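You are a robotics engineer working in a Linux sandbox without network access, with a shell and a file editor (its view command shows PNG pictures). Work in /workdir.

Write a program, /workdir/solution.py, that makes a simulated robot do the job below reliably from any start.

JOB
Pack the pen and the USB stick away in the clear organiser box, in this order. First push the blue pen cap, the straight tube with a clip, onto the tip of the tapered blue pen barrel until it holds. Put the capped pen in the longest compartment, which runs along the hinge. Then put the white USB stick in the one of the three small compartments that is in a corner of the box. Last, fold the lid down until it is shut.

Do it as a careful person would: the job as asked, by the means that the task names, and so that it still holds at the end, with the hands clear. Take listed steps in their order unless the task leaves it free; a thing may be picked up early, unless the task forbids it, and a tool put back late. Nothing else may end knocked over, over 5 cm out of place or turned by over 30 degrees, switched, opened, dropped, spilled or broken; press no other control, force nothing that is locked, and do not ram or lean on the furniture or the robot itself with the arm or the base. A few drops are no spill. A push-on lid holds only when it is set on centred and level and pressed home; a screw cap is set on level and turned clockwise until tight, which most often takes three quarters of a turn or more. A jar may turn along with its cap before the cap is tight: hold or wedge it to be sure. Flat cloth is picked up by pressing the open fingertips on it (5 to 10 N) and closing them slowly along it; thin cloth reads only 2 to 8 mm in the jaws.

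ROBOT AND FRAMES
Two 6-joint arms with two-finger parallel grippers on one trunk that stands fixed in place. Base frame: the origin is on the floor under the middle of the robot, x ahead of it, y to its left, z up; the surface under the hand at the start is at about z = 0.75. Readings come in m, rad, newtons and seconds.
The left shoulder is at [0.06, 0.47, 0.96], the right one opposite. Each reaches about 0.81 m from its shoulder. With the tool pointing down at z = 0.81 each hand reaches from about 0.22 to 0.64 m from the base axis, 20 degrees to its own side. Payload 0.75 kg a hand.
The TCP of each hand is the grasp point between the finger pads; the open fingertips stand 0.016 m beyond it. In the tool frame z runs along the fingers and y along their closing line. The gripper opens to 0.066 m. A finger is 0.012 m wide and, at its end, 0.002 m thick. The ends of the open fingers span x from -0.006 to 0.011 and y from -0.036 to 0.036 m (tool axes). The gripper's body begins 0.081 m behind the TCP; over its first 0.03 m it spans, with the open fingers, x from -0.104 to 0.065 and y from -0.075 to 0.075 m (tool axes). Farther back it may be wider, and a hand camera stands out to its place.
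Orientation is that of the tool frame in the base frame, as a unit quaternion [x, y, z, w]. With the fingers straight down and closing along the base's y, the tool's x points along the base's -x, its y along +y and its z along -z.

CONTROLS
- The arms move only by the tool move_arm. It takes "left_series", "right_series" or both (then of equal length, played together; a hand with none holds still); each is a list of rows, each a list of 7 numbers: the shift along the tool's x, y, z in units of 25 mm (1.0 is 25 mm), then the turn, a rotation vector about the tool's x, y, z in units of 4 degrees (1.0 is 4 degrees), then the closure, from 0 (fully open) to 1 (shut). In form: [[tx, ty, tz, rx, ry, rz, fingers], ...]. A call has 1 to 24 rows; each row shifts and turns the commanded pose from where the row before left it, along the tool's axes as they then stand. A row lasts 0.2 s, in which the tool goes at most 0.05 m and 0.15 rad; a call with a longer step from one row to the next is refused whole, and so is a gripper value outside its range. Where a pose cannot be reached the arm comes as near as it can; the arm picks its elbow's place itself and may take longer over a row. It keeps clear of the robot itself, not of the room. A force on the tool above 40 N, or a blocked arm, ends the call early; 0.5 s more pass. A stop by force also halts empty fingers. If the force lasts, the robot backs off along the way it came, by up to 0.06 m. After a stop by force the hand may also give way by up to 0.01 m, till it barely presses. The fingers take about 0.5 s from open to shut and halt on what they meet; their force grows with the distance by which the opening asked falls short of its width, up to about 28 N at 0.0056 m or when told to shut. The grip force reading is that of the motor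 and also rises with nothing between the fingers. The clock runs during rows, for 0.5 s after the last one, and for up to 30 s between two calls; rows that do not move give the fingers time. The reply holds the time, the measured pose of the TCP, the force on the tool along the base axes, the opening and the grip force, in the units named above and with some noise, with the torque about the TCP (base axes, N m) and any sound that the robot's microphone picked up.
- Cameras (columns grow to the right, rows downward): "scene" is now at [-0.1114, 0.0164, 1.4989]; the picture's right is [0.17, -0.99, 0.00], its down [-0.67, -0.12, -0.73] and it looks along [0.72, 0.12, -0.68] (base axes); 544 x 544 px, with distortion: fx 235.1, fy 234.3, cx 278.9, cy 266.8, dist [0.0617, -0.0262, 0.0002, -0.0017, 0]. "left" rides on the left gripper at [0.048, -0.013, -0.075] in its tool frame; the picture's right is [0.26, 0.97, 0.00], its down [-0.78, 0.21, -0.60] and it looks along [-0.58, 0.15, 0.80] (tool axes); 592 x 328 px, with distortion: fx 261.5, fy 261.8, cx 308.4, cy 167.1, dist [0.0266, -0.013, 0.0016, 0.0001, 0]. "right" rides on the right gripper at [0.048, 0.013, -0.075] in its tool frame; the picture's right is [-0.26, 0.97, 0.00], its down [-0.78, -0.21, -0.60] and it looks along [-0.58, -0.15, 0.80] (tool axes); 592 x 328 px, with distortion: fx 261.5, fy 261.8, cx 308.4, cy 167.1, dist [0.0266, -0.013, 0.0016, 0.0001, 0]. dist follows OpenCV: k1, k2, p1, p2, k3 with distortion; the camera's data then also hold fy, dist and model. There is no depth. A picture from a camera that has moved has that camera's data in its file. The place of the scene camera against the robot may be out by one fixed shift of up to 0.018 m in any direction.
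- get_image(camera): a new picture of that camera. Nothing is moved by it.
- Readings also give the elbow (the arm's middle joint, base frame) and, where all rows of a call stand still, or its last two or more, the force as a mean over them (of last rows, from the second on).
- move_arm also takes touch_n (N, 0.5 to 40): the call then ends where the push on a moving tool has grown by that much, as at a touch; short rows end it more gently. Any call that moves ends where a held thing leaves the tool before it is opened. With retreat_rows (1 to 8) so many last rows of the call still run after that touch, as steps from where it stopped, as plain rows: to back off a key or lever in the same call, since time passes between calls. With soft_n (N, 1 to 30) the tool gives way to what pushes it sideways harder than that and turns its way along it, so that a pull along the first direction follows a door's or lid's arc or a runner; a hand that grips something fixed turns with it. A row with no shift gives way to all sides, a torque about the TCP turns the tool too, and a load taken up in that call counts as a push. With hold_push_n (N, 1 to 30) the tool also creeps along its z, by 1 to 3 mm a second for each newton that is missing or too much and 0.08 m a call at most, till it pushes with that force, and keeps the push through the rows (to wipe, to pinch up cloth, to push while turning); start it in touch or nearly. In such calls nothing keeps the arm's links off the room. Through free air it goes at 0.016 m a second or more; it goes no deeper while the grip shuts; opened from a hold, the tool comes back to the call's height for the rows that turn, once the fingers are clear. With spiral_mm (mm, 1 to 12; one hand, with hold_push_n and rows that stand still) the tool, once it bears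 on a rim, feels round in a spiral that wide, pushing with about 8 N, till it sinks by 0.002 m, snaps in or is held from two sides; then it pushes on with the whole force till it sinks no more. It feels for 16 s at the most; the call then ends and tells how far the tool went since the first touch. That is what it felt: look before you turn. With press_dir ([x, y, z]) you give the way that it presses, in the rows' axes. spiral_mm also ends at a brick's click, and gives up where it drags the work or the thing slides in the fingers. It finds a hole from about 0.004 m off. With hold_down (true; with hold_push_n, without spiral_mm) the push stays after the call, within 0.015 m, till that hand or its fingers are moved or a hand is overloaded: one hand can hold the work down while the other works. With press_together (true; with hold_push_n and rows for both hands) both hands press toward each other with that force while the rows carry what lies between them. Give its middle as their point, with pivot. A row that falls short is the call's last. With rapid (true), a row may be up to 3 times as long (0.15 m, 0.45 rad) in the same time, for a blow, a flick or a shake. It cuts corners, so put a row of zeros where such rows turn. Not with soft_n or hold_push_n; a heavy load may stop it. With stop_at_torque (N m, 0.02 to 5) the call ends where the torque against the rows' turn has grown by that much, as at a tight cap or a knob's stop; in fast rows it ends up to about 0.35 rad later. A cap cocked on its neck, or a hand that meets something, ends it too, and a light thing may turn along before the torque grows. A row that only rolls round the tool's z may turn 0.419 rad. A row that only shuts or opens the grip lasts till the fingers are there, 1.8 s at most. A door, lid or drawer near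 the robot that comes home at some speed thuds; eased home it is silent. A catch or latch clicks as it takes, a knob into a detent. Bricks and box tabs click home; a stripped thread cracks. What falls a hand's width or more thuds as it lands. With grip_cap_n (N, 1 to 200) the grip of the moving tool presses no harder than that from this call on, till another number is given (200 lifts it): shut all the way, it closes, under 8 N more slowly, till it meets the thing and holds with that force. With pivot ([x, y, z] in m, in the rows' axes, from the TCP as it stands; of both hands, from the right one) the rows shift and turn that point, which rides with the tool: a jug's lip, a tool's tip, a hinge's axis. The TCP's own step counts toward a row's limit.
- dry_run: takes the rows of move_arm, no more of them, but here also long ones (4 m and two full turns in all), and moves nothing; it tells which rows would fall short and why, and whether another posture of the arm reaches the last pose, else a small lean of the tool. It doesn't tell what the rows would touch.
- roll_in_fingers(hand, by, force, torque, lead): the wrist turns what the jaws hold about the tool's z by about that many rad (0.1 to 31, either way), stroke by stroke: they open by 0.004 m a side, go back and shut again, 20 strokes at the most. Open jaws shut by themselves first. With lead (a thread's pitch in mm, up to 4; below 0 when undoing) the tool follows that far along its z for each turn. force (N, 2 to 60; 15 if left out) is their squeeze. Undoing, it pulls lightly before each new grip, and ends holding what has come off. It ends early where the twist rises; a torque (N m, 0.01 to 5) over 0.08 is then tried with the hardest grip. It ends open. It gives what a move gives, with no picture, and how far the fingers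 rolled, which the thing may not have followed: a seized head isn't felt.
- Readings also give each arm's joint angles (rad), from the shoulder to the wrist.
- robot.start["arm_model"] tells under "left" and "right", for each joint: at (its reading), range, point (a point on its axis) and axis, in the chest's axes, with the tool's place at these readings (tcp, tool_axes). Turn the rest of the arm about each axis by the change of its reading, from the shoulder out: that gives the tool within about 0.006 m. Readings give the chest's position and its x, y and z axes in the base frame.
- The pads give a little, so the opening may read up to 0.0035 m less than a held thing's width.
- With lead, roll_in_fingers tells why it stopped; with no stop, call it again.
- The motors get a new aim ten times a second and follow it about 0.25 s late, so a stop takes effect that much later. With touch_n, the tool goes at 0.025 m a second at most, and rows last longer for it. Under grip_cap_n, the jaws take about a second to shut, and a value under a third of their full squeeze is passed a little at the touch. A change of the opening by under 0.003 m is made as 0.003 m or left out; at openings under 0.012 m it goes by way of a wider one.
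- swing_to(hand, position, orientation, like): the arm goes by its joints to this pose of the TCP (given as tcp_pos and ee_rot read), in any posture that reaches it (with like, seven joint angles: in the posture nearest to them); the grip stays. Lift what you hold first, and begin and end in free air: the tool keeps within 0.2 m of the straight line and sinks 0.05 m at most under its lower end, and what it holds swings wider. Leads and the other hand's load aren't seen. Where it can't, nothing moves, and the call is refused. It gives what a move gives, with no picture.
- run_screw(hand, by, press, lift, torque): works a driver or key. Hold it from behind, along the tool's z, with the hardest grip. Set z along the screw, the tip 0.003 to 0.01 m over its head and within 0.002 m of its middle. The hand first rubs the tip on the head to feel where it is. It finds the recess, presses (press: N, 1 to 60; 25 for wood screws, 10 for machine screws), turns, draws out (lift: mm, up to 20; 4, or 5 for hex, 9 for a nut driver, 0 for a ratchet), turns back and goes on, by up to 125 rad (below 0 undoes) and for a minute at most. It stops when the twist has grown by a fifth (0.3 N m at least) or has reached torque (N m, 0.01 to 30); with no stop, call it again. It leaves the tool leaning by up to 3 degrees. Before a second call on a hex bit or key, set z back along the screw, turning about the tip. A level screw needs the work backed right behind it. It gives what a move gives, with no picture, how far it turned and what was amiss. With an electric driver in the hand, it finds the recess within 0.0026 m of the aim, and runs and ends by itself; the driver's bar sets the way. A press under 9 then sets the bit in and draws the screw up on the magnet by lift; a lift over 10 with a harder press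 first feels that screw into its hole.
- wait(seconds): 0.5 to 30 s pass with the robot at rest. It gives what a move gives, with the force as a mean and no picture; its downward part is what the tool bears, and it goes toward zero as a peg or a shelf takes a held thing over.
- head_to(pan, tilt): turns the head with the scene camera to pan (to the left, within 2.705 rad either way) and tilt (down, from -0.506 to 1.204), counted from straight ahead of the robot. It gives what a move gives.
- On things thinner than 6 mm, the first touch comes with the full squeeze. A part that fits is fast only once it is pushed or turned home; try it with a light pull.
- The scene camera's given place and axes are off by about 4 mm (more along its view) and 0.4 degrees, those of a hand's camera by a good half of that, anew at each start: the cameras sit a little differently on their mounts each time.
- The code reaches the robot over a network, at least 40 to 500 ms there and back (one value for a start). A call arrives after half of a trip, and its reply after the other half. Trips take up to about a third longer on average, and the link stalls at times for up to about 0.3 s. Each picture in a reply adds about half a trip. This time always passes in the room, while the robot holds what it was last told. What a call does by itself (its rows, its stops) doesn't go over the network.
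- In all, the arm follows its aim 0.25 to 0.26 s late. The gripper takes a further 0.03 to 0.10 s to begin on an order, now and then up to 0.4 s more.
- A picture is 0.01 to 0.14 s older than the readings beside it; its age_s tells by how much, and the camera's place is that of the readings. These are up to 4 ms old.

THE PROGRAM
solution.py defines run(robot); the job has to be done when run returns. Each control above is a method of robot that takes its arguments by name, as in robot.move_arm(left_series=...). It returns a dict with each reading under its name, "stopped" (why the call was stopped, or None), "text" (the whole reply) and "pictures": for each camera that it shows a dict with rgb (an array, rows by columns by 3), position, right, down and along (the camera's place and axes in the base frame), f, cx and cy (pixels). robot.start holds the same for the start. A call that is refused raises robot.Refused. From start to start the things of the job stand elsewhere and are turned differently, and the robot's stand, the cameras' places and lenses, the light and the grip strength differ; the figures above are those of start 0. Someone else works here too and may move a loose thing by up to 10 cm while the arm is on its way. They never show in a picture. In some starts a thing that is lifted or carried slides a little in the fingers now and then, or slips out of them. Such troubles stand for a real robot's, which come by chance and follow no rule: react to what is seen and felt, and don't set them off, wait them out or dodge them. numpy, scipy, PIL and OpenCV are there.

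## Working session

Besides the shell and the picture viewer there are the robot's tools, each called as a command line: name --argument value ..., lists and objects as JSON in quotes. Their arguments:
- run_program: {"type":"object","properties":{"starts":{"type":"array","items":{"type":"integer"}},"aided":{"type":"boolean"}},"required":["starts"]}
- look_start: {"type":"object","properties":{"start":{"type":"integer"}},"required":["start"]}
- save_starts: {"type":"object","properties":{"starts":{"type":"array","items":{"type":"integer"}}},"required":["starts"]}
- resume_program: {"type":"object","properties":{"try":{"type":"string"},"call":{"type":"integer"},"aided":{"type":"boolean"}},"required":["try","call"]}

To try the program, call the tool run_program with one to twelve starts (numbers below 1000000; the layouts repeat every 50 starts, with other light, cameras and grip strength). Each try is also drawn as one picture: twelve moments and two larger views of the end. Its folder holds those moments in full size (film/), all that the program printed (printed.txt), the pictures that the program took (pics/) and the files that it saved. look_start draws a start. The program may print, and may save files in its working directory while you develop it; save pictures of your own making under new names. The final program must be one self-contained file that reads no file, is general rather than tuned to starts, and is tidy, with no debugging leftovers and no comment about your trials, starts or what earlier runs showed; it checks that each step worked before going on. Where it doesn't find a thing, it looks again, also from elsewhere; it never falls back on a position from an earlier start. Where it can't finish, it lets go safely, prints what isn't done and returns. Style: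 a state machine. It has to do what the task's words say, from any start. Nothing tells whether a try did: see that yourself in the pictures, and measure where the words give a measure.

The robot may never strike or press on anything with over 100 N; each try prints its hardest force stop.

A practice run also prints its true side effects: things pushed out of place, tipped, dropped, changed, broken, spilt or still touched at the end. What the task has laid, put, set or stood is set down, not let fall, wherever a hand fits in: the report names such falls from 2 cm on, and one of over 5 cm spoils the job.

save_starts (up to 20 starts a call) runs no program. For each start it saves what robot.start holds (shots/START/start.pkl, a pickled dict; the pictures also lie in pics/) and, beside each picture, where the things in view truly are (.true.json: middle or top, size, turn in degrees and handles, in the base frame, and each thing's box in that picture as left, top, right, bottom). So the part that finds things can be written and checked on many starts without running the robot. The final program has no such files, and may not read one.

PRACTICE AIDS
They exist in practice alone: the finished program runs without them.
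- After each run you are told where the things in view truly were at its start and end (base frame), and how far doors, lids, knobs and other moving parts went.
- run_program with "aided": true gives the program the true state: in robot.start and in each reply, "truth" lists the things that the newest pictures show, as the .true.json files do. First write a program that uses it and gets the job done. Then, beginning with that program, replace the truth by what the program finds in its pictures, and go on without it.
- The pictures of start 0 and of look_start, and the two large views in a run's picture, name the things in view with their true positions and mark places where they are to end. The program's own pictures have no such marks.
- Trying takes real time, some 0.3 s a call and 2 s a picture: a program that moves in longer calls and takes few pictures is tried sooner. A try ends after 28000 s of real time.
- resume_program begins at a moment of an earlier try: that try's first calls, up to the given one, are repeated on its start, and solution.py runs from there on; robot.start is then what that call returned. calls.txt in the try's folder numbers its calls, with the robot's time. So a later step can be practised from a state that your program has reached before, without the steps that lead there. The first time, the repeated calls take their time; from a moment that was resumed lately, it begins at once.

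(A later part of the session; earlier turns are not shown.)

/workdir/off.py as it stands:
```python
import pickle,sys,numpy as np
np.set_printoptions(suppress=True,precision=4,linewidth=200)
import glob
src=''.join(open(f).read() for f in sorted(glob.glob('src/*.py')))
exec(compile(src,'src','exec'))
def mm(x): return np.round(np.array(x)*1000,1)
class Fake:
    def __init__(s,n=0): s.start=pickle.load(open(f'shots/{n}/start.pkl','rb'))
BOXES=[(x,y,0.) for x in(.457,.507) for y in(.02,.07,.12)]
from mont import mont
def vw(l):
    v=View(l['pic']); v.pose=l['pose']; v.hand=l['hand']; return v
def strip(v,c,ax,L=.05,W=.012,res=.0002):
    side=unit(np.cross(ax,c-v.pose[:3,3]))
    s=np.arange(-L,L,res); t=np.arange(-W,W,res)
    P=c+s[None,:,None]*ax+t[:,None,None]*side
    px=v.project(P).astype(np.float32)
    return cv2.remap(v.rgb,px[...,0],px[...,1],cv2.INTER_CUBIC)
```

```bash
cd /workdir; cat src/d_rig.py
```

```text
# ---------------------------------------------------------------- the robot

FULL_OPENING = 0.066
TIP = 0.016
FINGER_CORNERS = np.array([[0.008, -0.0335, TIP], [0.008, 0.0335, TIP]])
# Joint friction: how far the aim must lead each joint (rad) to turn it backward, and forward.
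LEAD = np.array([[-4, -35, -10, -6, -4, -6], [5, -2, 5, 4, 9, 9]]) * 1e-3
STIFFNESS = np.array([200, 300, 300, 100, 100, 50])  # N m per rad
# Likely size of an arm's errors: joint offsets, shift of its base, shift and turn of its camera.
ARM_DOUBT = np.r_[[0.012] * 3, [0.05] * 3, [0.004] * 3, [0.002] * 3, [0.004] * 3]
SCENE_DOUBT = np.r_[[0.012] * 3, [0.007] * 3]


def hand_body():
    """Points on the edges of the gripper's rail, camera, bracket and wrist."""
    parts = [((-0.024, -0.075, -0.1), (0.022, 0.075, -0.074)), ((0.022, -0.035, -0.1), (0.067, 0.035, -0.07)),
             ((-0.122, -0.028, -0.15), (-0.024, 0.028, -0.085)), ((-0.04, -0.035, -0.23), (0.035, 0.035, -0.1))]
    return np.vstack([np.linspace(a, b, 2 + int(math.dist(a, b) / 0.012)) for part in parts
                      for a, b in itertools.combinations(itertools.product(*zip(*part)), 2)
                      if np.count_nonzero(np.subtract(a, b)) == 1])


BODY = hand_body()
FINGER = np.array([[x * min(0.006 + 0.38 * up, 0.028), y * min(0.002 + 0.48 * up, 0.028), TIP - up]
                   for up in np.arange(0, 0.09, 0.003) for x, y in ((-1, 0), (1, 0), (-1, 1), (0, 1), (1, 1))])


def hand_points(opening, piece=None, grip=None):
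    """Points on the hand, and on what it holds, in the tool frame."""
    finger = FINGER + [0, opening / 2, 0]
    return np.vstack([finger, finger * [1, -1, 1], BODY, *([carry(grip, piece.body())] if piece else [])])


class Arm:
    """What is known of one arm: its readings, its calibration and the aim its motors were given."""

    def __init__(self, name, start):
        self.name, self.side = name, 1 if name == "left" else -1
        self.chain = Chain(start["arm_model"][name], start["chest position"])
        self.mount = np.linalg.inv(self.chain.tool) @ View(start["pictures"][name]).as_read
        self.error = np.zeros(len(ARM_DOUBT))
        self.lead = LEAD.copy()
        self.closure, self.load = 0.0, np.zeros(6)
        self.held = self.grip = None
        self.read(start)
        self.aim_at(self.q, known=False)

    def read(self, reply):
        turned = Rotation.from_quat(reply[self.name + "_ee_rot"]).as_matrix()
        angles = np.array(reply[self.name + "_joint angles"])[self.chain.used]
        exact = self.chain.solve(frame(reply[self.name + "_tcp_pos"], turned), angles)
        self.q = exact if exact is not None and np.abs(exact - angles).max() < 0.01 else angles
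        self.opening = reply[self.name + "_opening"]
        self.squeeze = reply[self.name + "_grip_force"]
        self.force = np.array(reply[self.name + "_ft_force"])

    def aim_at(self, q, known):
        self.aim, self.aim_known, self.way = q, known, np.zeros(6)

    @property
    def pose(self):
        return self.pose_at(self.q, self.error)

    @property
    def points(self):
        return hand_points(self.opening, self.held, self.grip)

    def still_holds(self):
        if self.held and not -0.005 < self.opening - self.held.width < 0.005:
            self.held = None
        return self.held is not None

    def pose_at(self, q, error):
        return shifted(self.chain.pose(q + error[:6]), error[6:9])

    def mount_with(self, error):
        return shifted(self.mount, error[9:12]) @ frame(rotation=turn(error[12:]))

    def joints_for(self, pose, near=None):
        """The joint readings at which the hand truly has this pose, or None."""
        reach = pose[:3, 3] - self.error[6:9] - 0.2 * pose[:3, 2] - self.chain.points[1]
        if np.linalg.norm(reach) > 0.601:
            return None
        if near is None:
            waist = self.chain.zero[0] + self.chain.axes[0, 2] * math.radians(
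                bearing(reach) - bearing(self.chain.tool[:3, 3] - self.chain.points[0]))
            seed = np.array([waist, 0.3, 1.6, 0.0, 1.2, 0.0])
            seed[5] = self.chain.axes[5] @ self.chain.tool[:3, 2] * turn_vector(
                self.chain.pose(seed)[:3, :3].T @ pose[:3, :3])[2]
        else:
            seed = near + self.error[:6]
        q = self.chain.solve(shifted(pose, -self.error[6:9]), seed)
        if q is None:
            return None
        if near is None and q[4] < 0:
            q = q * [1, 1, 1, 1, -1, 1] + [0, 0, 0, math.pi, 0, math.pi]
        q = q - self.error[:6]
        if near is None:
            q = (q + math.pi) % math.tau - math.pi
        in_range = np.all(q > self.chain.low + 0.05) and np.all(q < self.chain.high - 0.05)
        return q if in_range and q[2] > 0.3 and q[4] > 0.2 else None

    def path_through(self, poses, near=None):
        """The joint readings for each of the poses in turn, or None."""
        path = []
        for pose in poses:
            near = self.joints_for(pose, near)
            if near is None:
                return None
            path.append(near)
        return path

    def rows(self, path):
        """The rows that take the joints along the path, leading each by its friction."""
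        rows, anchor, self.way = [], self.q, np.zeros(6)
        for q in path:
            moves = np.abs(q - anchor) > 0.001
            self.way, anchor = np.where(moves, np.sign(q - anchor), self.way), np.where(moves, q, anchor)
            aim = q + self.load + self.lead.mean(0) + self.way * np.diff(self.lead, axis=0)[0] / 2
            step = np.linalg.inv(self.chain.pose(self.aim)) @ self.chain.pose(aim)
            rows.append([*(step[:3, 3] / 0.025).tolist(), *(np.degrees(turn_vector(step[:3, :3])) / 4).tolist(),
                         self.closure])
            self.aim = aim
        return rows

    def learn_friction(self):
        for row, sign in enumerate((-1, 1)):
            seen = np.clip(self.aim - self.q, LEAD[row] - 0.014, LEAD[row] + 0.014)
            self.lead[row] = np.where(self.way == sign, seen, self.lead[row])
        self.lead[1] = np.maximum(self.lead[1], self.lead[0] + 0.002)


class Rig:
    """Moves the arms by their true poses and takes pictures with true camera poses."""

    def __init__(self, robot):
        self.robot = robot
        self.left, self.right = self.arms = [Arm(name, robot.start) for name in ("left", "right")]
        self.scene_error = np.zeros(6)
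        self.sounds = []

    def take(self, reply):
        for arm in self.arms:
            arm.read(reply)
        return self.listen(reply)["stopped"]

    def listen(self, reply):
        self.sounds += [line for line in reply["text"].splitlines() if line.startswith("heard")]
        return reply

    def heard(self, sound):
        return any(sound in line for line in self.sounds)

    def play(self, paths, free=True, **options):
        series = {arm.name + "_series": arm.rows(path) for arm, path in paths.items()}
        for first in range(0, len(next(iter(series.values()))), 24):
            try:
                stopped = self.take(self.robot.move_arm(
                    **{name: rows[first:first + 24] for name, rows in series.items()}, **options))
            except self.robot.Refused as refusal:
                stopped = str(refusal)
            if stopped:
                for arm in paths:
                    arm.aim_at(arm.q, known=False)
                raise Setback(f"the move was stopped: {stopped}")
        if free:
            for arm in paths:
                arm.learn_friction()

    def renew_aim(self, arm):
        """Give the motors an absolute aim, from which the rows count again. Only in free air."""
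        q = arm.q + LEAD.mean(0)
        pose = arm.chain.pose(q)
        try:
            self.take(self.robot.swing_to(hand=arm.name, position=pose[:3, 3].tolist(),
                                          orientation=Rotation.from_matrix(pose[:3, :3]).as_quat().tolist()))
        except self.robot.Refused:
            return
        arm.aim_at(q, known=True)
        arm.lead = LEAD.copy()

    def travel(self, routes):
        """Go through free air along routes of joint readings."""
        for arm in routes:
            if not arm.aim_known:
                self.renew_aim(arm)
        marks = {}
        for arm, route in routes.items():
            poses = [arm.chain.pose(q) for q in route]
            marks[arm] = np.cumsum([0] + [rows_for(a, b, 0.025) + 1e-6 for a, b in zip(poses, poses[1:])])
        parts = np.linspace(0, 1, math.ceil(max(mark[-1] for mark in marks.values())) + 1)[1:]
        self.play({arm: np.transpose([np.interp(parts * marks[arm][-1], marks[arm], joint) for joint in route.T])
                   for arm, route in routes.items()})

    def line(self, goals, step=0.02, within=None, free=True):
        """Go straight; with within, go on correcting till the hands are that near their goals."""
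        count = math.ceil(max(1, *(rows_for(arm.pose, pose, step) for arm, pose in goals.items())))
        parts = np.linspace(0, 1, count + 1)[1:]
        paths = {arm: arm.path_through([between(arm.pose, pose, part) for part in parts], arm.q)
                 for arm, pose in goals.items()}
        if None in paths.values():
            raise Setback("a straight move is out of reach")
        self.play(paths, free)
        for _ in range((5 if free else 2) if within else 0):
            off = [arm for arm, pose in goals.items() if rows_for(arm.pose, pose, within, 12 * within) > 1]
            if not off:
                break
            self.play({arm: paths[arm][-1:] for arm in off}, free)

    def press(self, goals, point, forces):
        """Hold the hands at their goals and have each push with its force at the point."""
        paths = {arm: arm.path_through([pose] * 2, arm.q) for arm, pose in goals.items()}
        if None in paths.values():
            raise Setback("the place to press is out of reach")
        try:
            for arm in goals:
                arm.load = arm.chain.jacobian(arm.q, point)[:3].T @ forces[arm] / STIFFNESS
            self.play(paths, free=False)
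        finally:
            for arm in goals:
                arm.load = np.zeros(6)

    def fingers(self, arm, opening):
        """Set the opening while the arm's aim stays as it is."""
        arm.closure = float(np.clip(1 - opening / FULL_OPENING, 0, 1))
        self.take(self.robot.move_arm(**{arm.name + "_series": [[0] * 6 + [arm.closure]] * 2}))

    def look(self, arm=None):
        """A picture from the arm's hand camera, or else from the scene camera."""
        name = arm.name if arm else "scene"
        view = View(self.listen(self.robot.get_image(camera=name))["pictures"][name], arm)
        if arm:
            exact = arm.chain.solve(view.as_read @ np.linalg.inv(arm.mount), arm.q)
            view.q = arm.q if exact is None else exact
            view.hand = arm.pose_at(view.q, arm.error)
        view.pose = camera_pose(view, arm.error if arm else self.scene_error)
        return view

    def calibrate(self, views, place):
        """Fit the errors of both arms and of the scene camera, and the box's place, to the pictures."""
        size = len(ARM_DOUBT)
        doubt = np.r_[ARM_DOUBT, ARM_DOUBT, SCENE_DOUBT]
        corners = {arm: [finger_corners(view) for view in views if view.arm is arm] for arm in self.arms}

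        def split(x):
            return {self.left: x[:size], self.right: x[size:2 * size], None: x[2 * size:-3]}

        def misses(x):
            errors, box = split(x), flat_frame(*x[-3:])
            parts = [0.5 * match.misses(box, camera_pose(match.view, errors[match.view.arm])) for match in matches]
            for match in {match.view.arm: match for match in matches if match.view.arm}.values():
                arm = match.view.arm
                seen = np.median(corners[arm], 0)
                parts.append((match.view.project(FINGER_CORNERS, arm.mount_with(errors[arm])) - seen).ravel())
            return np.concatenate([*parts, 0.5 * x[:-3] / doubt])

        x = np.r_[self.left.error, self.right.error, self.scene_error, place]
        for reach in (3, 2):
            matches = [BoxMatch(view, flat_frame(*x[-3:]), reach) for view in views]
            x = robust_fit(misses, x)
            for view in views:
                view.pose = camera_pose(view, split(x)[view.arm])
        self.left.error, self.right.error, self.scene_error = split(x).values()
        return x[-3:], [match.support(flat_frame(*x[-3:])) for match in matches]


def rows_for(a, b, shift, angle=0.1):
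    change = gap(a, b)
    return max(np.linalg.norm(change[:3]) / shift, np.linalg.norm(change[3:]) / angle)


def camera_pose(view, error):
    if view.arm:
        return view.arm.pose_at(view.q, error) @ view.arm.mount_with(error)
    return frame(view.as_read[:3, 3] + error[:3], turn(error[3:]) @ view.as_read[:3, :3])


def finger_corners(view):
    """The pixels of the outer corners of the open fingertips, which tie the camera to the fingers."""
    arm, found = view.arm, []
    bright = cv2.GaussianBlur(view.rgb.max(2), (0, 0), 0.6)
    for corner, pixel in zip(FINGER_CORNERS, view.project(FINGER_CORNERS, arm.mount)):
        near_finger = corner[1] * arm.side < 0
        outward = (0.8 * arm.side, -0.6) if near_finger else (-0.05 * arm.side, -1)
        x, y = pixel.astype(int) - 20
        patch = cv2.resize(bright[y:y + 41, x:x + 41], None, fx=4, fy=4, interpolation=cv2.INTER_CUBIC)
        labels, _ = ndimage.label(patch < np.percentile(patch, [5, 60]).mean())
        finger = np.argwhere(labels == np.bincount(labels[labels > 0]).argmax())[:, ::-1]
        reach = finger @ outward
        found.append((finger[reach > reach.max() - 1.5].mean(0) + 0.5) / 4 - 0.5 + (x, y))
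    return found
```

```bash
cd /workdir; cat src/e_plan.py
```

```text
# ---------------------------------------------------------------- choosing poses and routes

PLAY = 0.014  # how much wider than a piece the fingers are opened to take it
LET_GO = 0.007  # and to let go of it in a compartment
STRADDLE = 0.056  # the opening that takes the lid's edge loosely between the fingers


def parked(arm):
    """Joint readings that keep the hand high at its own side; the wrist's roll stays as it is."""
    return np.r_[arm.joints_for(hand_pose((0.27, 0.3 * arm.side, 1.05), 180))[:5], arm.q[5]]


def route(room, arm, end):
    """Joint readings from where the arm is to the end, bent toward the parked pose as far as needed."""
    parts = np.linspace(0, 1, 41)[:, None]
    straight = arm.q + parts * (end - arm.q)
    bend = np.minimum(1, 1.3 * np.sin(math.pi * parts)) * (parked(arm) - straight) * [1, 1, 1, 1, 1, 0]
    points, best = arm.points, None
    for share in (0, 0.1, 0.2, 0.35, 0.6, 1):
        path = straight + share * bend
        clouds = [carry(arm.pose_at(q, arm.error), points) for q in path]
        rooms = np.array([(room.clearance(cloud), cloud[:, 2].min() - TABLE - 0.012) for cloud in clouds])
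        margin = (rooms.min(0) - np.minimum(np.minimum(rooms[0], rooms[-1]) - 0.002, 0.018)).min()
        if best is None or margin > best[0]:
            best = (margin, path)
        if margin >= 0:
            break
    return best[1]


def first_feasible(room, arm, options, points, least):
    """Of (cost, poses) options, the cheapest whose poses are in reach and have that much clearance."""
    for cost, poses in sorted(options, key=lambda option: option[0]):
        if all(room.clearance(carry(pose, points)) >= least for pose in poses) and arm.path_through(poses):
            return poses
    return None


def aimed(arm, hand, target, direction, distance):
    """The hand, shifted till its camera has the target at that direction and distance."""
    return shifted(hand, target - carry(hand @ arm.mount, unit(direction) * distance))


def plan_look(room, arm, target, distance=0.2):
    """A pose from which the hand's camera looks down on the target between the open fingers."""
    options, now = [], bearing(arm.pose[:3, 0])
    for heading, roll, pitch, far in itertools.product(range(0, 360, 20), range(-39, 40, 13), (-7, 8, 23, 38, 53), (0, 0.05)):
        hand = aimed(arm, hand_pose((0, 0, 0), heading, roll, pitch), target, (0, -0.235, 1), distance + far)
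        eye = carry(hand, arm.mount[:3, 3])
        slant = math.degrees(math.acos(unit(eye - target)[2]))
        if slant < 32:
            hidden = room.hides(eye, target + np.array([[0.03, 0, 0], [-0.03, 0, 0], [0, 0.03, 0], [0, -0.03, 0]])).sum()
            options.append((slant + 10 * hidden + 200 * far + abs((heading - now + 180) % 360 - 180) / 30, [hand]))
    poses = first_feasible(room, arm, options, hand_points(FULL_OPENING), 0.015)
    return None if poses is None else poses[0]


def plan_take(room, arm, piece, lying, turns):
    """The hand's poses above a lying piece and on it, with tool x at one of the turns from its head."""
    options, spot = [], carry(lying, (piece.grip_at, 0, 0))
    points = hand_points(piece.width + PLAY)
    for turned, roll, pitch in itertools.product(turns, (0, -7, 7), range(-30, 31, 10)):
        hand = hand_pose(spot, bearing(lying[:3, 0]) + turned, roll, pitch)
        hand = backed(hand, (TABLE + 0.0003 - carry(hand, points)[:, 2].min()) / -hand[2, 2])
        above = hand @ frame((max(0.0, piece.length / 2 - 0.022), 0, -0.065))
        tight = max(0.0, 0.012 - room.clearance(carry(hand, points)))
        if room.clearance(carry(above, hand_points(FULL_OPENING))) > 0.004:
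            options.append((2 * abs(roll) + abs(pitch) + 0.3 * pitch + 3000 * tight, [above, backed(hand, 0.025), hand]))
    return first_feasible(room, arm, options, points, 0.0)


def lowered(hand, points, height):
    return shifted(hand, UP * (height - carry(hand, points)[:, 2].min()))


def plan_stow(room, arm, piece, grip, compartment, start):
    """The cost, and the hand's poses from above the rim down to where it lets go in the compartment."""
    points, options = hand_points(piece.width + LET_GO, piece, grip), []
    low, high = compartment
    if piece.is_round:
        turns = itertools.product((90, -90), (0, -6, 6), (-32, -28, -24, -20, 20, 24, 28, 32))
        places = list(itertools.product(np.arange(low[0] + 0.051, high[0] - 0.015, 0.003),
                                        np.linspace(low[1] + 0.075, high[1] - 0.075, 3)))
    else:
        turns = itertools.product((90, -90), range(-20, 21, 5), (0, -5, 5))
        places = compartment.mean(0) + list(itertools.product((-0.003, 0, 0.003), (-0.004, 0, 0.004)))
    for heading, tilt, roll in turns:
        lying = room.box @ frame(rotation=spin("z", heading) @ spin("y", tilt) @ spin("x", roll))
        centred = lowered(lying @ np.linalg.inv(grip), points, TABLE + FLOOR)
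        swing = np.linalg.norm(gap(start, centred)[3:])
        for place, height in itertools.product(places, (0.003, 0.008)):
            hand = shifted(centred, room.box[:3, :3] @ [*place, height])
            above = backed(hand, (RIM + 0.015) / -hand[2, 2])
            stretch = max(math.dist(backed(pose, 0.2)[:3, 3], arm.chain.points[1]) for pose in (hand, above))
            if stretch < 0.6 and hand[2, 2] < -0.7:
                tight = max(0.0, 0.007 - room.clearance(carry(hand, points)))
                cost = 4000 * tight + 1000 * height + 0.5 * abs(tilt) + 0.1 * abs(roll) + 2 * swing
                options.append((cost + 300 * max(0.0, stretch - 0.57), [above, between(above, hand, 0.5), hand]))
    poses = first_feasible(room, arm, options, points, -0.001)
    return None if poses is None else (next(cost for cost, option in options if option is poses), poses)


def plan_fold(room, arm):
    """Poses that straddle the lid's free edge beside the latch, lead it down on the lower finger, and slip out."""
    angles = np.linspace(room.lid, 4, max(2, round(room.lid / 3)))
    for steep, y, way in itertools.product((30, 37, 45), (0.1, 0.125), (1, -1)):
        poses = []
        for angle in angles:
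            lean, depth = (np.interp(angle, (4, 86), ends) for ends in ((60, steep), (0.018, 0.042)))
            tip = carry(lid_frame(room.box, angle), (-0.007, y * arm.side, LID_LENGTH - depth))
            hand = hand_pose(tip, bearing(room.box[:3, 0]) + 90 * way, -way * lean)
            poses.append(hand @ frame((0, way * STRADDLE / 2, -TIP)))
        poses = [backed(poses[0], 0.07), *poses, shifted(poses[-1], -0.04 * room.box[:3, 0])]
        if arm.path_through(poses):
            return poses
    return None


def plan_press(room, arm):
    """Poses that bring the shut fingertips down onto the shut lid, near its free edge and beside the latch."""
    options = [(abs(turned) / 10 + abs(roll), [backed(hand, TIP + 0.05), backed(hand, TIP)])
               for turned, roll in itertools.product(range(-180, 180, 30), (0, -15, 15))
               for hand in [hand_pose(carry(room.box, (-0.065, 0.035 - 0.08 * (arm.side < 0), SHUT_HEIGHT)),
                                      bearing(arm.pose[:3, 0]) + turned, roll)]]
    return first_feasible(room, arm, options, BODY, 0.01)
```

```bash
cd /workdir; cat src/f_job.py; cat rec.py; cat mk.sh
```

```text
# ---------------------------------------------------------------- the job

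class State(enum.Enum):
    SURVEY = "measure the box"
    TAKE_CAP = "pick up the cap"
    TAKE_BARREL = "pick up the barrel"
    JOIN = "push the cap onto the barrel"
    TAKE_PEN = "pick up the capped pen"
    STOW_PEN = "put the pen in the long compartment"
    TAKE_STICK = "pick up the USB stick"
    STOW_STICK = "put the USB stick in the corner compartment"
    SHUT_LID = "shut the lid"
    DONE = "finish"


# Heading, roll and pitch of the left hand for its pictures of the box; the right hand mirrors them.
SURVEY_TURNS = [(225, 30, 40), (180, 30, -10), (135, 0, -10), (90, 0, -10), (45, -30, 40)]
CAP_ROLL, BARREL_ROLL = -28, -64
SEATED = 0.026  # how deep the barrel's tip is in the cap when the cap is home
ATTEMPTS = 7


class Job:
    """The state machine. Each state does one step and checks it; what is known then picks the next."""

    def __init__(self, robot):
        self.rig = Rig(robot)
        self.left, self.right = self.arms = self.rig.arms
        self.room = None
        self.done = set()
        self.setbacks = dict.fromkeys(State, 0)
        self.steps = {
            State.SURVEY: self.survey,
            State.TAKE_CAP: lambda: self.take(CAP, [self.left], [0]),
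            State.TAKE_BARREL: lambda: self.take(BARREL, [self.right], [0]),
            State.JOIN: self.join,
            State.TAKE_PEN: lambda: self.take(PEN, self.arms, [0, 180], LONG_COMPARTMENT),
            State.STOW_PEN: lambda: self.stow(PEN, LONG_COMPARTMENT),
            State.TAKE_STICK: lambda: self.take(STICK, self.arms, [0, 180], CORNER_COMPARTMENT),
            State.STOW_STICK: lambda: self.stow(STICK, CORNER_COMPARTMENT),
            State.SHUT_LID: self.shut_lid,
        }

    def next_state(self):
        if State.SURVEY not in self.done:
            return State.SURVEY
        if State.JOIN not in self.done:
            if self.left.held is not CAP:
                return State.TAKE_CAP
            return State.JOIN if self.right.held is BARREL else State.TAKE_BARREL
        if State.STOW_PEN not in self.done:
            return State.STOW_PEN if self.holder(PEN) else State.TAKE_PEN
        if State.STOW_STICK not in self.done:
            return State.STOW_STICK if self.holder(STICK) else State.TAKE_STICK
        return State.DONE if State.SHUT_LID in self.done else State.SHUT_LID

    def run(self):
        while (state := self.next_state()) is not State.DONE:
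            print(f"Next: {state.value}.")
            try:
                self.steps[state]()
                self.done.add(state)
            except Setback as setback:
                print(f"Setback: {setback}.")
                self.setbacks[state] += 1
                self.recover()
                if self.setbacks[state] >= ATTEMPTS:
                    return self.give_up()
        print("Done: the capped pen and the USB stick are in their compartments and the lid is shut.")

    # ------------------------------------------------------------ moving about

    def holder(self, piece):
        return next((arm for arm in self.arms if arm.held is piece), None)

    def other(self, arm):
        return self.right if arm is self.left else self.left

    def go(self, arm, pose):
        end = arm.joints_for(pose)
        if end is None:
            raise Setback(f"the {arm.name} arm can't reach {pose[:3, 3].round(3)}")
        self.rig.travel({arm: route(self.room, arm, end)})

    def stand_aside(self, arm):
        """Out of the other hand's way and out of the scene camera's view; low, with a piece in hand."""
        end = parked(arm)
        if arm.held:
            options = [(abs(turned) + 500 * abs(y - 0.3), [hand_pose((0.25, y * arm.side, TABLE + 0.055),
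                                                                       bearing(arm.pose[:3, 0]) + turned)])
                       for y in (0.3, 0.26) for turned in (0, 30, -30)]
            poses = first_feasible(self.room, arm, options, arm.points, 0.01)
            end = end if poses is None else arm.joints_for(poses[0])
        if np.abs(end - arm.q).max() > 0.08:
            self.rig.travel({arm: route(self.room, arm, end)})

    def draw_back(self, arm):
        """Back along the fingers till the hand is free of the table and the box."""
        for distance in np.arange(0.03, 0.11, 0.02):
            pose = backed(arm.pose, distance)
            if self.room.clearance(carry(pose, arm.points)) > 0.012:
                break
        self.rig.line({arm: pose}, step=0.012, free=False)

    def check_holds(self, *arms):
        for arm in arms:
            piece = arm.held
            if not arm.still_holds():
                raise Setback(f"the {piece.name} is not in the fingers")

    def recover(self):
        """After a setback: see what is still held, and free both hands."""
        self.rig.take(self.rig.robot.wait(seconds=1))
        for arm in self.arms if self.room else ():
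            arm.still_holds()
            if np.abs(parked(arm) - arm.q).max() > 0.15:
                with contextlib.suppress(Setback):
                    self.draw_back(arm)
        for arm in self.arms if self.room else ():
            with contextlib.suppress(Setback):
                self.stand_aside(arm)
            arm.still_holds()

    def give_up(self):
        for arm in self.arms if self.room else ():
            with contextlib.suppress(Setback):
                if arm.still_holds():
                    self.put_down(arm)
                self.stand_aside(arm)
        missing = [state.value for state in (State.JOIN, State.STOW_PEN, State.STOW_STICK, State.SHUT_LID)
                   if state not in self.done]
        print("Not done: " + "; ".join(missing) + ".")

    # ------------------------------------------------------------ looking

    def survey(self):
        """Find the box, then calibrate arms and cameras on pictures of it from many sides."""
        rig, attempt = self.rig, self.setbacks[State.SURVEY]
        rig.travel({arm: np.linspace(arm.q, parked(arm), 11) for arm in self.arms})
        rig.take(rig.robot.head_to(pan=0.35 * ((attempt + 1) % 3 - 1), tilt=0.9 - 0.05 * attempt))
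        views = [rig.look()]
        place, support = find_box(views[0])
        if support < 55:
            raise Setback("the box is not to be seen")
        self.room = Room(place, 90)
        for arm in self.arms:
            target = carry(self.room.box, (-0.01, 0.015 * (arm.side - 1), RIM))
            for heading, roll, pitch in SURVEY_TURNS:
                hand = hand_pose((0, 0, 0), heading * arm.side, roll * arm.side, pitch)
                options = [(k, [shifted(aimed(arm, hand, target, (0, 0.1, 1), 0.33), [-0.02 * k, 0.02 * k * arm.side, 0])])
                           for k in range(4)]
                poses = first_feasible(self.room, arm, options, arm.points, 0.05)
                if poses:
                    self.go(arm, poses[0])
                    views.append(rig.look(arm))
            self.stand_aside(arm)
        for spread in (9, 6, 3):
            box, supports = flat_frame(*place), []
            for view in views[1:]:
                view.pose = camera_pose(view, view.arm.error)
                supports.append(aim_at_box(view, box, spread).support(box))
            fitting = [view for view, support in zip(views[1:], supports) if support > max(60, 0.65 * max(supports))]
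            place, supports = rig.calibrate(views[:1] + fitting, place)
            print("DBG cal", place, supports)
        if min(sum(view.arm is arm for view in fitting) for arm in self.arms) < 3 or np.median(supports) < 80:
            raise Setback("the pictures of the box don't agree")
        print("DBG lid", lid_angle(views[0], flat_frame(*place)))
        self.room = Room(place, lid_angle(views[0], flat_frame(*place))[0])

    def check_box(self):
        """Look whether the box is still in its place, and return the picture."""
        view = self.rig.look()
        place, support = refit_box(view, self.room.place)
        print("DBG box", place - self.room.place, support)
        if support < 45:
            for arm in self.arms:
                self.stand_aside(arm)
            view = self.rig.look()
            place, support = find_box(view)
            if support < 55:
                raise Setback("the box is not to be seen")
        if np.linalg.norm((place - self.room.place) * [1, 1, 0.15]) > 0.003:
            self.room = Room(place, self.room.lid)
        return view

    def patches_near(self, view, piece, place):
        return sorted(find_patches(view, piece, place - 0.15, place + 0.15, self.room), key=lambda p: p.misfit(piece))

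    def locate(self, piece, arms):
        """The pose of a lying piece, from a hand picture taken where the scene camera hints at it."""
        for arm in self.arms:
            self.stand_aside(arm)
        hints = find_patches(self.check_box(), piece, (0.17, -0.55), (0.66, 0.55), self.room)
        hints.sort(key=lambda p: p.misfit(piece) + 10 * min(math.dist(p.centre, arm.chain.points[1]) for arm in arms))
        print("DBG hints", [(p.centre[:2].round(3), round(p.misfit(piece), 1)) for p in hints])
        places = [patch.centre for patch in hints if patch.misfit(piece) < 3.5][:4]
        places += [np.array([x, y, TABLE]) for x, y in ((0.2, 0.0), (0.2, 0.2), (0.2, -0.2))]
        places += [carry(self.room.box, (x, y, 0)) for x, y in ((0, -0.1), (0, 0.1), (0, -0.25), (0, 0.25))]
        seen = []
        while places and len(seen) < 14:
            place = places.pop(0)
            if any(math.dist(place, earlier) < 0.015 for earlier in seen):
                continue
            seen.append(place)
            view = self.look_at(place, arms)
            for patch in reversed(self.patches_near(view, piece, place) if view else []):
                print("DBG patch", patch.centre, round(patch.length, 4), round(patch.girth, 4), round(patch.misfit(piece), 2))
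                if math.dist(patch.centre, place) > 0.025:
                    if patch.misfit(piece) < 1.3:
                        places.insert(0, patch.centre)
                    else:
                        places.append(patch.centre)
                elif patch.misfit(piece) < 1 and patch.misfit(piece) <= min(patch.misfit(kind) for kind in (CAP, BARREL)):
                    return lying_pose(view, piece, patch)
        raise Setback(f"the {piece.name} is not to be found")

    def look_at(self, place, arms):
        """A picture from above the place by a free hand, one of these arms' if it can be."""
        for arm in sorted(self.arms, key=lambda arm: (arm not in arms, math.dist(place, arm.chain.points[1]))):
            pose = plan_look(self.room, arm, place)
            if pose is not None:
                if arm.held:
                    self.stand_aside(self.other(arm))
                    self.put_down(arm)
                self.stand_aside(self.other(arm))
                if arm.closure:
                    self.rig.fingers(arm, FULL_OPENING)
                self.go(arm, pose)
                return self.rig.look(arm)
        return None

    def measure_grips(self, arms):
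        """Fit how each arm holds its piece to pictures from all their cameras.

        Returns the pieces' poses, as the left arm has them where two arms take part.
        """
        views = {arm: self.rig.look(arm) for arm in arms}
        doubt = np.r_[np.tile([0.004, 0.0006, 0.0025, 0.02, 0.09, 0.012], len(arms)), [0.003] * 3]
        pads = frame((0, 0, TIP - 0.006))

        def grip(x, arm):
            change = x[6 * arms.index(arm):][:6]
            return pads @ frame(change[:3], turn(change[3:])) @ np.linalg.inv(pads) @ arm.grip

        def pose(x, arm, seen_by):
            return shifted(views[arm].hand @ grip(x, arm), x[-3:] * (seen_by.side - arm.side) / 2)

        def misses(x):
            return np.concatenate([*(0.5 * match.misses(pose(x, *pair)) for pair, match in matches.items()), x / doubt])

        x = np.zeros(len(doubt))
        for reach, search in ((6, 22), (5, 0), (3, 0)):
            matches = {(arm, seen_by): OutlineMatch(views[seen_by], arm.held, pose(x, arm, seen_by), reach, search)
                       for arm in arms for seen_by in arms}
            x = robust_fit(misses, x)
        supports = {pair: match.support(pose(x, *pair)) for pair, match in matches.items()}
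        print("DBG grips", (x * 1000).round(1), list(supports.values()))
        if min(supports[arm, arm] for arm in arms) < 12:
            return None
        poses = {arm: pose(x, arm, arms[0]) for arm in arms}
        for arm in arms:
            arm.grip = grip(x, arm)
        return poses

    # ------------------------------------------------------------ taking and putting down

    def take(self, piece, arms, turns, compartment=None):
        """Pick the piece up; if it lies badly for these arms, move it to a better place first."""
        lying = self.locate(piece, arms)
        print("DBG lying", lying[:3, 3], bearing(lying[:3, 0]))
        if compartment is not None and self.lies_in(compartment, piece, lying):
            self.done.add(State.STOW_PEN if piece is PEN else State.STOW_STICK)
            return
        plans = []
        for arm, turned in itertools.product(arms, turns):
            poses = plan_take(self.room, arm, piece, lying, [turned])
            if poses and compartment is None:
                plans.append((0, arm, poses))
            elif poses:
                onward = plan_stow(self.room, arm, piece, np.linalg.inv(poses[-1]) @ lying, compartment, poses[-1])
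                if onward:
                    plans.append((onward[0] + 20 * math.acos(min(1.0, -poses[-1][2, 2])), arm, poses))
        if plans:
            self.pick_up(*min(plans, key=lambda plan: plan[0])[1:], piece, lying)
            return
        for arm in sorted(self.arms, key=lambda arm: math.dist(lying[:3, 3], arm.chain.points[1])):
            poses = plan_take(self.room, arm, piece, lying, [0, 180])
            if poses:
                if arm.held:
                    self.stand_aside(self.other(arm))
                    self.put_down(arm)
                self.pick_up(arm, poses, piece, lying)
                self.put_down(arm)
                raise Setback(f"the {piece.name} had to be laid elsewhere first")
        raise Setback(f"the {piece.name} lies where the fingers can't get at it")

    def lies_in(self, compartment, piece, lying):
        ends = carry(np.linalg.inv(self.room.box) @ lying, np.outer((-0.4, 0.4), (piece.length, 0, 0)))[:, :2]
        return bool(np.all((ends > compartment[0]) & (ends < compartment[1])))

    def pick_up(self, arm, poses, piece, lying):
        rig = self.rig
        above, near, on = poses
        self.stand_aside(self.other(arm))
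        if arm.closure:
            rig.fingers(arm, FULL_OPENING)
        self.go(arm, above)
        middle = carry(lying, (piece.span.mean(), 0, 0))
        patches = self.patches_near(rig.look(arm), piece, middle)
        print("DBG again", [((p.centre - middle).round(4), round(p.misfit(piece), 2)) for p in patches])
        if not any(math.dist(patch.centre, middle) < 0.005 and abs(patch.axis @ lying[:3, 0]) > 0.98 for patch in patches):
            raise Setback(f"the {piece.name} is no longer where it was")
        rig.fingers(arm, piece.width + PLAY)
        rig.line({arm: near})
        rig.line({arm: backed(on, 0.006)}, step=0.008, within=0.0015)
        rig.line({arm: on}, step=0.003, within=0.001, free=False)
        print("DBG on", (gap(on, arm.pose) * 1000).round(1))
        grip = np.linalg.inv(arm.pose) @ lying
        rig.fingers(arm, 0)
        print("DBG opening", arm.opening, arm.squeeze)
        arm.held, arm.grip = piece, frame(grip[:3, 3] * [1, 0, 1], (np.linalg.inv(on) @ lying)[:3, :3])
        try:
            self.check_holds(arm)
        except Setback:
            rig.fingers(arm, piece.width + PLAY)
            raise
        self.draw_back(arm)
        self.check_holds(arm)

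    def set_down(self, arm, poses):
        """Lower the piece from the first pose to the last, let go, and come up the same way."""
        rig, piece = self.rig, arm.held
        rig.line({arm: poses[0]}, within=0.0015)
        self.check_holds(arm)
        rig.line({arm: poses[-1]}, step=0.006, within=0.0015, free=False)
        print("DBG down", (gap(poses[-1], arm.pose) * 1000).round(1), arm.force)
        self.check_holds(arm)
        if arm.pose[2, 3] - poses[-1][2, 3] > 0.008:
            raise Setback(f"something is in the way of the {piece.name}")
        lying = arm.pose @ arm.grip
        rig.fingers(arm, arm.opening + LET_GO)
        arm.held = None
        rig.line({arm: poses[0]}, step=0.008, free=False)
        return lying

    def put_down(self, arm):
        """Lay the piece on a free spot before the box, in reach of both arms and with its head to the other piece."""
        piece, view = arm.held, self.rig.look()
        others = [patch.centre for kind in (CAP, STICK)
                  for patch in find_patches(view, kind, (0.2, -0.3), (0.45, 0.3), self.room)]
        options = []
        for x, y, turned in itertools.product((0.24, 0.27), np.arange(-0.12, 0.17, 0.03), (0, 30, -30, 60, -60, 180)):
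            lying = frame((x, y, TABLE), spin("z", (0 if piece is CAP else 180) + turned))
            hand = lowered(lying @ np.linalg.inv(arm.grip), arm.points, TABLE + 0.002)
            crowded = sum(max(0.0, 0.09 - math.dist(other, lying[:3, 3])) for other in others)
            options.append((abs(y - (0.12 if piece is CAP else -0.03)) + 10 * crowded + abs(turned) / 300,
                            [backed(hand, 0.05), hand]))
        poses = first_feasible(self.room, arm, options, hand_points(piece.width + LET_GO, piece, arm.grip), 0.008)
        if poses is None:
            raise Setback(f"there is no place to lay the {piece.name}")
        self.go(arm, poses[0])
        self.set_down(arm, poses)

    def stow(self, piece, compartment):
        """Lay the held piece in the compartment, and look that it is there."""
        arm = self.holder(piece)
        self.stand_aside(self.other(arm))
        self.check_box()
        for first in (True, False):
            plan = plan_stow(self.room, arm, piece, arm.grip, compartment, arm.pose)
            if plan is None:
                self.put_down(arm)
                raise Setback(f"the {piece.name} doesn't go in as it is held")
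            print("DBG stow", arm.name, plan[0], self.room.clearance(carry(plan[1][-1], hand_points(piece.width + LET_GO, piece, arm.grip))))
            self.go(arm, plan[1][0])
            self.check_holds(arm)
            before = carry(arm.grip, piece.body())
            self.measure_grips([arm])
            if np.abs(carry(arm.grip, piece.body()) - before).max() < 0.002:
                break
        lying = self.set_down(arm, plan[1])
        self.rig.look(arm)
        view = self.look_at(lying[:3, 3], [arm])
        for patch in self.patches_near(view, piece, lying[:3, 3]):
            print("DBG stowed", patch.centre, patch.length, patch.girth, patch.misfit(piece))
        self.stand_aside(arm)
        self.rig.look()

    # ------------------------------------------------------------ capping the pen

    def pair_poses(self, mouth, depth, aside=0.0):
        """The hands' poses with the cap's mouth at that place and the barrel's tip that deep in it."""
        cap = frame(mouth - [CAP.length / 2, 0, 0], spin("x", CAP_ROLL))
        barrel = frame(mouth + [BARREL.length / 2 - depth, 0, 0], spin("z", 180) @ spin("x", BARREL_ROLL))
        barrel = shifted(barrel, aside * unit(barrel[:3, 2] - cap[:3, 2]))
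        return {self.left: cap @ np.linalg.inv(self.left.grip), self.right: barrel @ np.linalg.inv(self.right.grip)}

    def joining_place(self):
        for z, x, y in itertools.product(np.arange(0.82, 0.9, 0.015), (0.28, 0.265, 0.3), (0.04, 0.0)):
            mouth = np.array([x, y, z])
            stages = [self.pair_poses(mouth, *stage) for stage in ((0.0, 0.06), (0.024, 0.026), (-0.008,), (SEATED,))]
            if all(first_feasible(self.room, arm, [(0, [stage[arm] for stage in stages])], arm.points, 0.012)
                   for arm in self.arms):
                return mouth
        raise Setback("there is no room to join the pen")

    def tip_in_cap(self, poses):
        """The barrel's tip from the cap's mouth, in the cap's axes; x is its depth."""
        tip = carry(np.linalg.inv(poses[self.left]) @ poses[self.right], (BARREL.length / 2, 0, 0))
        return (tip - [CAP.length / 2, 0, 0]) * [-1, 1, 1]

    def join(self):
        """Hold the pieces side by side to measure them, line them up, slide them together and press."""
        rig, left, right = self.rig, self.left, self.right
        mouth = self.joining_place()
        print("DBG mouth", mouth)
        apart = self.pair_poses(mouth, 0.0, 0.06)
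        self.go(right, apart[right])
        self.go(left, apart[left])
        self.check_holds(left, right)
        for arm in self.arms:
            self.measure_grips([arm])
        for _ in range(3):
            rig.line(self.pair_poses(mouth, 0.024, 0.026), step=0.01, within=0.002)
            self.check_holds(left, right)
            poses = self.measure_grips([left, right])
            if poses is None:
                raise Setback("the pieces can't be made out in the fingers")
            offset = (right.pose @ right.grip - poses[right])[:3, 3]

            def goals(depth, aside=0.0):
                hands = self.pair_poses(mouth, depth, aside)
                return {left: hands[left], right: shifted(hands[right], offset)}

            rig.line(goals(-0.008, 0.026), step=0.01)
            rig.line(goals(-0.006), step=0.01, within=0.0008)
            self.check_holds(left, right)
            heads = [carry(arm.grip, (arm.held.length / 2, 0, 0)) for arm in self.arms]
            for arm in self.arms:
                self.measure_grips([arm])
            if all(math.dist(head, carry(arm.grip, (arm.held.length / 2, 0, 0))) < 0.0015
                   for head, arm in zip(heads, self.arms)):
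                break
            rig.line(goals(-0.012, 0.026), step=0.01)
        try:
            self.push_home(goals)
        except Setback:
            rig.line({right: shifted(right.pose, [0.035, 0, 0])}, step=0.006, free=False)
            raise
        self.done.add(State.JOIN)
        self.hand_over()

    def push_home(self, goals):
        rig, left, right = self.rig, self.left, self.right
        rig.sounds.clear()
        for depth in (0.008, 0.02):
            hands = goals(depth)
            rig.line(hands, step=0.002, free=False)
            short = gap(hands[right], right.pose)[0] - gap(hands[left], left.pose)[0]
            print("DBG in", depth, [(gap(hands[arm], arm.pose) * 1000).round(1) for arm in self.arms])
            self.check_holds(left, right)
            if short > 0.005:
                raise Setback("the tip caught on the cap's mouth")
        poses = self.measure_grips([left, right])
        print("DBG tip", poses and self.tip_in_cap(poses))
        if poses and np.linalg.norm(self.tip_in_cap(poses)[1:]) > 0.006:
            raise Setback("the tip missed the cap's mouth")
        hands = goals(SEATED)
        rig.line(hands, step=0.002, free=False)
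        mouth = carry(left.pose @ left.grip, (CAP.length / 2, 0, 0))
        for force in range(4, 31, 2):
            if rig.heard("snap"):
                break
            rig.press(hands, mouth, {arm: np.array([force * arm.side, 0, 0]) for arm in self.arms})
            closer = gap(hands[left], left.pose)[0] - gap(hands[right], right.pose)[0]
            print("DBG press", force, closer, left.force, right.force)
            if closer > 0.008:
                break
        rig.press({arm: arm.pose for arm in self.arms}, mouth, {arm: np.array([arm.side, 0, 0]) for arm in self.arms})
        if not rig.heard("snap") or rig.heard("pop"):
            raise Setback("the cap did not snap on")

    def hand_over(self):
        """Leave the capped pen to the hand that can best lay it in the box."""
        grips = {self.left: self.left.grip @ np.linalg.inv(CAP_IN_PEN),
                 self.right: self.right.grip @ np.linalg.inv(BARREL_IN_PEN)}
        plans = {arm: plan_stow(self.room, arm, PEN, grips[arm], LONG_COMPARTMENT, arm.pose) for arm in self.arms}
        print("DBG plans", [plan and plan[0] for plan in plans.values()])
        keeper = min(self.arms, key=lambda arm: plans[arm][0] if plans[arm] else math.inf)
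        giver = self.other(keeper)
        self.rig.fingers(giver, 0.035)
        keeper.held, keeper.grip, giver.held = PEN, grips[keeper], None
        self.rig.line({giver: backed(giver.pose, 0.06)}, step=0.012, free=False)
        self.check_holds(keeper)

    # ------------------------------------------------------------ the lid

    def shut_lid(self):
        rig = self.rig
        for arm in self.arms:
            self.stand_aside(arm)
        self.check_box()
        edge = carry(lid_frame(self.room.box, self.room.lid), (0, 0, LID_LENGTH))
        for arm in sorted(self.arms, key=lambda arm: math.dist(edge, arm.chain.points[1])):
            poses = plan_fold(self.room, arm)
            if poses:
                break
        else:
            raise Setback("the lid is out of reach")
        rig.fingers(arm, STRADDLE)
        self.go(arm, poses[0])
        rig.line({arm: poses[0]}, within=0.002)
        rig.look(arm)
        rig.line({arm: poses[1]}, step=0.01, free=False)
        for first in range(2, len(poses) - 1, 5):
            rig.look(arm)
            rig.look()
            rig.play({arm: arm.path_through(poses[first:min(first + 5, len(poses) - 1)], arm.q)}, free=False)
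            print("DBG fold", (gap(poses[min(first + 4, len(poses) - 2)], arm.pose) * 1000).round(1), arm.force)
        rig.line({arm: poses[-2]}, within=0.002, free=False)
        rig.look(arm)
        rig.look()
        rig.line({arm: poses[-1]}, step=0.003, free=False)
        rig.look(arm)
        rig.line({arm: shifted(arm.pose, 0.07 * UP)})
        self.room = Room(self.room.place, 0)
        rig.fingers(arm, 0.004)
        above, on = plan_press(self.room, arm)
        self.go(arm, above)
        rig.look(arm)
        rig.line({arm: backed(on, 0.008)}, step=0.01, within=0.002)
        rig.line({arm: backed(on, -0.003)}, step=0.003, free=False)
        print("DBG on lid", (gap(on, arm.pose) * 1000).round(1), arm.force)
        rig.press({arm: backed(on, -0.003)}, on[:3, 3], {arm: -8 * UP})
        print("DBG on lid", (gap(on, arm.pose) * 1000).round(1), arm.force)
        rig.look(arm)
        rig.line({arm: above}, step=0.01, free=False)
        self.stand_aside(arm)
        print("DBG lid", lid_angle(rig.look(), self.room.box))


def run(robot):
    Job(robot).run()

# ---- development recorder ----
import pickle as _pk, builtins as _bi, traceback as _tb
LOG=[]; CALLS=[]; _out=[]; TAG=['']
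def print(*a,**k):
    if str(a[0]).startswith('Next'): TAG[0]=a[0][6:26]
    _out.append('[%d] '%len(CALLS)+' '.join(str(x) for x in a))
class _Rec:
    def __init__(s,r):
        s._r=r; s.start=r.start; s.Refused=r.Refused; s._old=[]
        if 'RESUME' in globals():
            s.start,s._old=_pk.load(open('/workdir/runs/%s/calls.pkl'%RESUME[0],'rb')); s._old=s._old[:RESUME[1]]
            s._pics=_pk.load(open('/workdir/runs/%s/log.pkl'%RESUME[0],'rb'))
        s._last=s.start
    def _call(s,n,k):
        i=len(CALLS)
        if i>=len(s._old): return getattr(s._r,n)(**k)
        assert s._old[i][0]==n,(i,n,s._old[i][0])
        if 'refused' in s._old[i][2]: raise s.Refused(s._old[i][2]['refused'])
        return dict(s._old[i][2],pictures={l['cam']:l['pic'] for l in s._pics if l['call']==i+1})
    def __getattr__(s,n):
        def g(**k):
            try: r=s._call(n,k)
            except s._r.Refused as e:
                CALLS.append((n,k,{'refused':str(e)})); print('REFUSED',n,e); raise
            CALLS.append((n,k,{a:b for a,b in r.items() if a!='pictures'}))
            if r.get('stopped'): print('STOPPED',r['stopped'])
            for line in r.get('text','').split('\n'):
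                if not line.startswith(('t:','left_','right_','chest','head','left joints','right joints','taken')): print('TEXT',line)
            if 't' in r: s._last=r
            for c,p in r.get('pictures',{}).items():
                LOG.append(dict(tag=TAG[0],cam=c,pic=p,call=len(CALLS),read={a:b for a,b in s._last.items() if a not in('pictures','text')},truth=r.get('truth')))
            return r
        return g
_look=Rig.look
def _look2(self,arm=None):
    v=_look(self,arm); LOG[-1].update(pose=v.pose,hand=getattr(v,'hand',None)); return v
Rig.look=_look2
_run=run
def run(robot):
    np.set_printoptions(suppress=True,precision=4,linewidth=200)
    rec=_Rec(robot)
    try: _run(rec)
    except Exception: print(_tb.format_exc()); _bi.print(_tb.format_exc()[-600:])
    finally:
        _pk.dump(LOG,open('log.pkl','wb')); _pk.dump((rec.start,CALLS),open('calls.pkl','wb')); open('out.txt','w').write('\n'.join(_out)+'\n')
        _bi.print('\n'.join([l for l in _out if 'DBG' not in l and 'Next' not in l])[-500:])
#!/bin/bash
cd /workdir; cat src/*.py "$@" rec.py > solution.py; python3 -m py_compile solution.py && wc -l solution.py
```

```bash
cd /workdir; cat t18.py; cat cal.py; cat sh.py; cat mont.py; ls runs; nproc; python3 --version
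```

```text
from cal import *
def nominal(P):
    lying=frame((0,0,TABLE+P.height/2)); hand=hand_pose((P.grip_at,0,TABLE+TIP+.0003),0); return np.linalg.inv(hand)@lying
ims=[];lab=[]
for run,ii in eval(sys.argv[1]):
    L=pickle.load(open(f'runs/{run}/log.pkl','rb')); job=Job(Fake(0)); A,B=job.arms
    for i in ii:
        A.held,B.held,A.grip,B.grip=CAP,BARREL,nominal(CAP),nominal(BARREL)
        views={A:vw(L[i]),B:vw(L[i+1])}; print(run,i,end=' ')
        g,off,s=fit_pair(views)
        tip=carry(np.linalg.inv(views[A].hand@g[0])@shifted(views[B].hand@g[1],off),(.038,0,0))-[.031,0,0]; print('      tip',mm(tip))
        for arm in(A,B):
            v=views[arm]; S=3; im=cv2.resize(((v.rgb[:170,210:410]/255)**.7*255).astype(np.uint8),None,fx=S,fy=S,interpolation=cv2.INTER_CUBIC)
            for m,pose in DEBUG[-1]:
                if m.view is v:
                    for p,q in zip(m.pixels,v.project(carry(pose,m.points))):
                        cv2.circle(im,tuple(((p-[210,0]+.5)*S).astype(int)),1,(255,0,0),-1); cv2.circle(im,tuple(((q-[210,0]+.5)*S).astype(int)),1,(0,255,0),-1)
            ims.append(im); lab.append(f'{run[-1]}:{i}')
mont(ims[:16],4,labels=lab,scale=.8)
from off import *
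def load(run,n=11):
    L=pickle.load(open(f'runs/{run}/log.pkl','rb')); start,C=pickle.load(open(f'runs/{run}/calls.pkl','rb'))
    class F: pass
    f=F(); f.start=start; rig=Rig(f)
    def view(i):
        l=L[i]; arm={'left':rig.left,'right':rig.right,'scene':None}[l['cam']]
        v=View(l['pic'],arm)
        for a in rig.arms: a.read(l['read'])
        if arm:
            v.q=arm.chain.solve(v.as_read@np.linalg.inv(arm.mount),arm.q); v.hand=arm.pose_at(v.q,arm.error)
        v.pose=camera_pose(v,arm.error if arm else rig.scene_error)
        return v
    views=[view(i) for i in range(n)]
    place,s=find_box(views[0])
    for spread in (9,6,3):
        sup=[]
        for v in views[1:]:
            v.pose=camera_pose(v,v.arm.error); sup.append(aim_at_box(v,flat_frame(*place),spread).support(flat_frame(*place)))
        place,s2=rig.calibrate(views[:1]+[v for v,s in zip(views[1:],sup) if s>max(60,.65*max(sup))],place)
    return L,C,rig,place,view
import sys,pickle
run=sys.argv[1]; a=int(sys.argv[2]) if len(sys.argv)>2 else 0; b=int(sys.argv[3]) if len(sys.argv)>3 else 10**6
L=pickle.load(open(f'runs/{run}/log.pkl','rb'))
rows=[(l['call'],0,f"<{i}{l['cam'][0]}>") for i,l in enumerate(L)]; c=0
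for line in open(f'runs/{run}/out.txt'):
    if line.startswith('['):
        try: c=int(line[1:line.index(']')])
        except: pass
    if 'stops so far' not in line: rows.append((c,1,line.replace('DBG ','').replace('np.float64','').replace('array','').replace('  ',' ').replace('  ',' ')))
for c,k,t in sorted(rows,key=lambda r:r[:2]):
    if a<=c<=b: print(t,end='')
import pickle,cv2,numpy as np,sys
def mont(ims,cols,out='v/m.png',scale=1.0,labels=None):
    ims=[cv2.resize(i,None,fx=scale,fy=scale,interpolation=cv2.INTER_CUBIC if scale>1 else cv2.INTER_AREA) for i in ims]
    H=max(i.shape[0] for i in ims); W=max(i.shape[1] for i in ims)
    M=np.zeros((H*((len(ims)+cols-1)//cols),W*cols,3),np.uint8)
    for k,i in enumerate(ims):
        i=i.copy()
        if i.ndim==2: i=np.dstack([i]*3)
        cv2.putText(i,str(labels[k] if labels else k),(4,16),0,0.55,(255,255,0),1,cv2.LINE_AA)
        M[k//cols*H:k//cols*H+i.shape[0],k%cols*W:k%cols*W+i.shape[1]]=i
    cv2.imwrite(out,M[:,:,::-1])
if __name__=='__main__':
    L=pickle.load(open(f'runs/{sys.argv[1]}/log.pkl','rb'))
    idx=eval(sys.argv[2]); idx=[i for i in idx if i<len(L)]
    mont([L[i]['pic']['rgb'] for i in idx],int(sys.argv[3]),scale=float(sys.argv[4]) if len(sys.argv)>4 else 1,labels=[f"{i} {L[i]['cam'][0]} {L[i]['tag']}" for i in idx])
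003_start0
004_start0
004_start5
005_start0
006_start9
007_start0
008_start0
009_start0
010_start1
011_start1
012_start1
013_start1
014_start2
014_start3
014_start4
replay
2
Python 3.13.15
```

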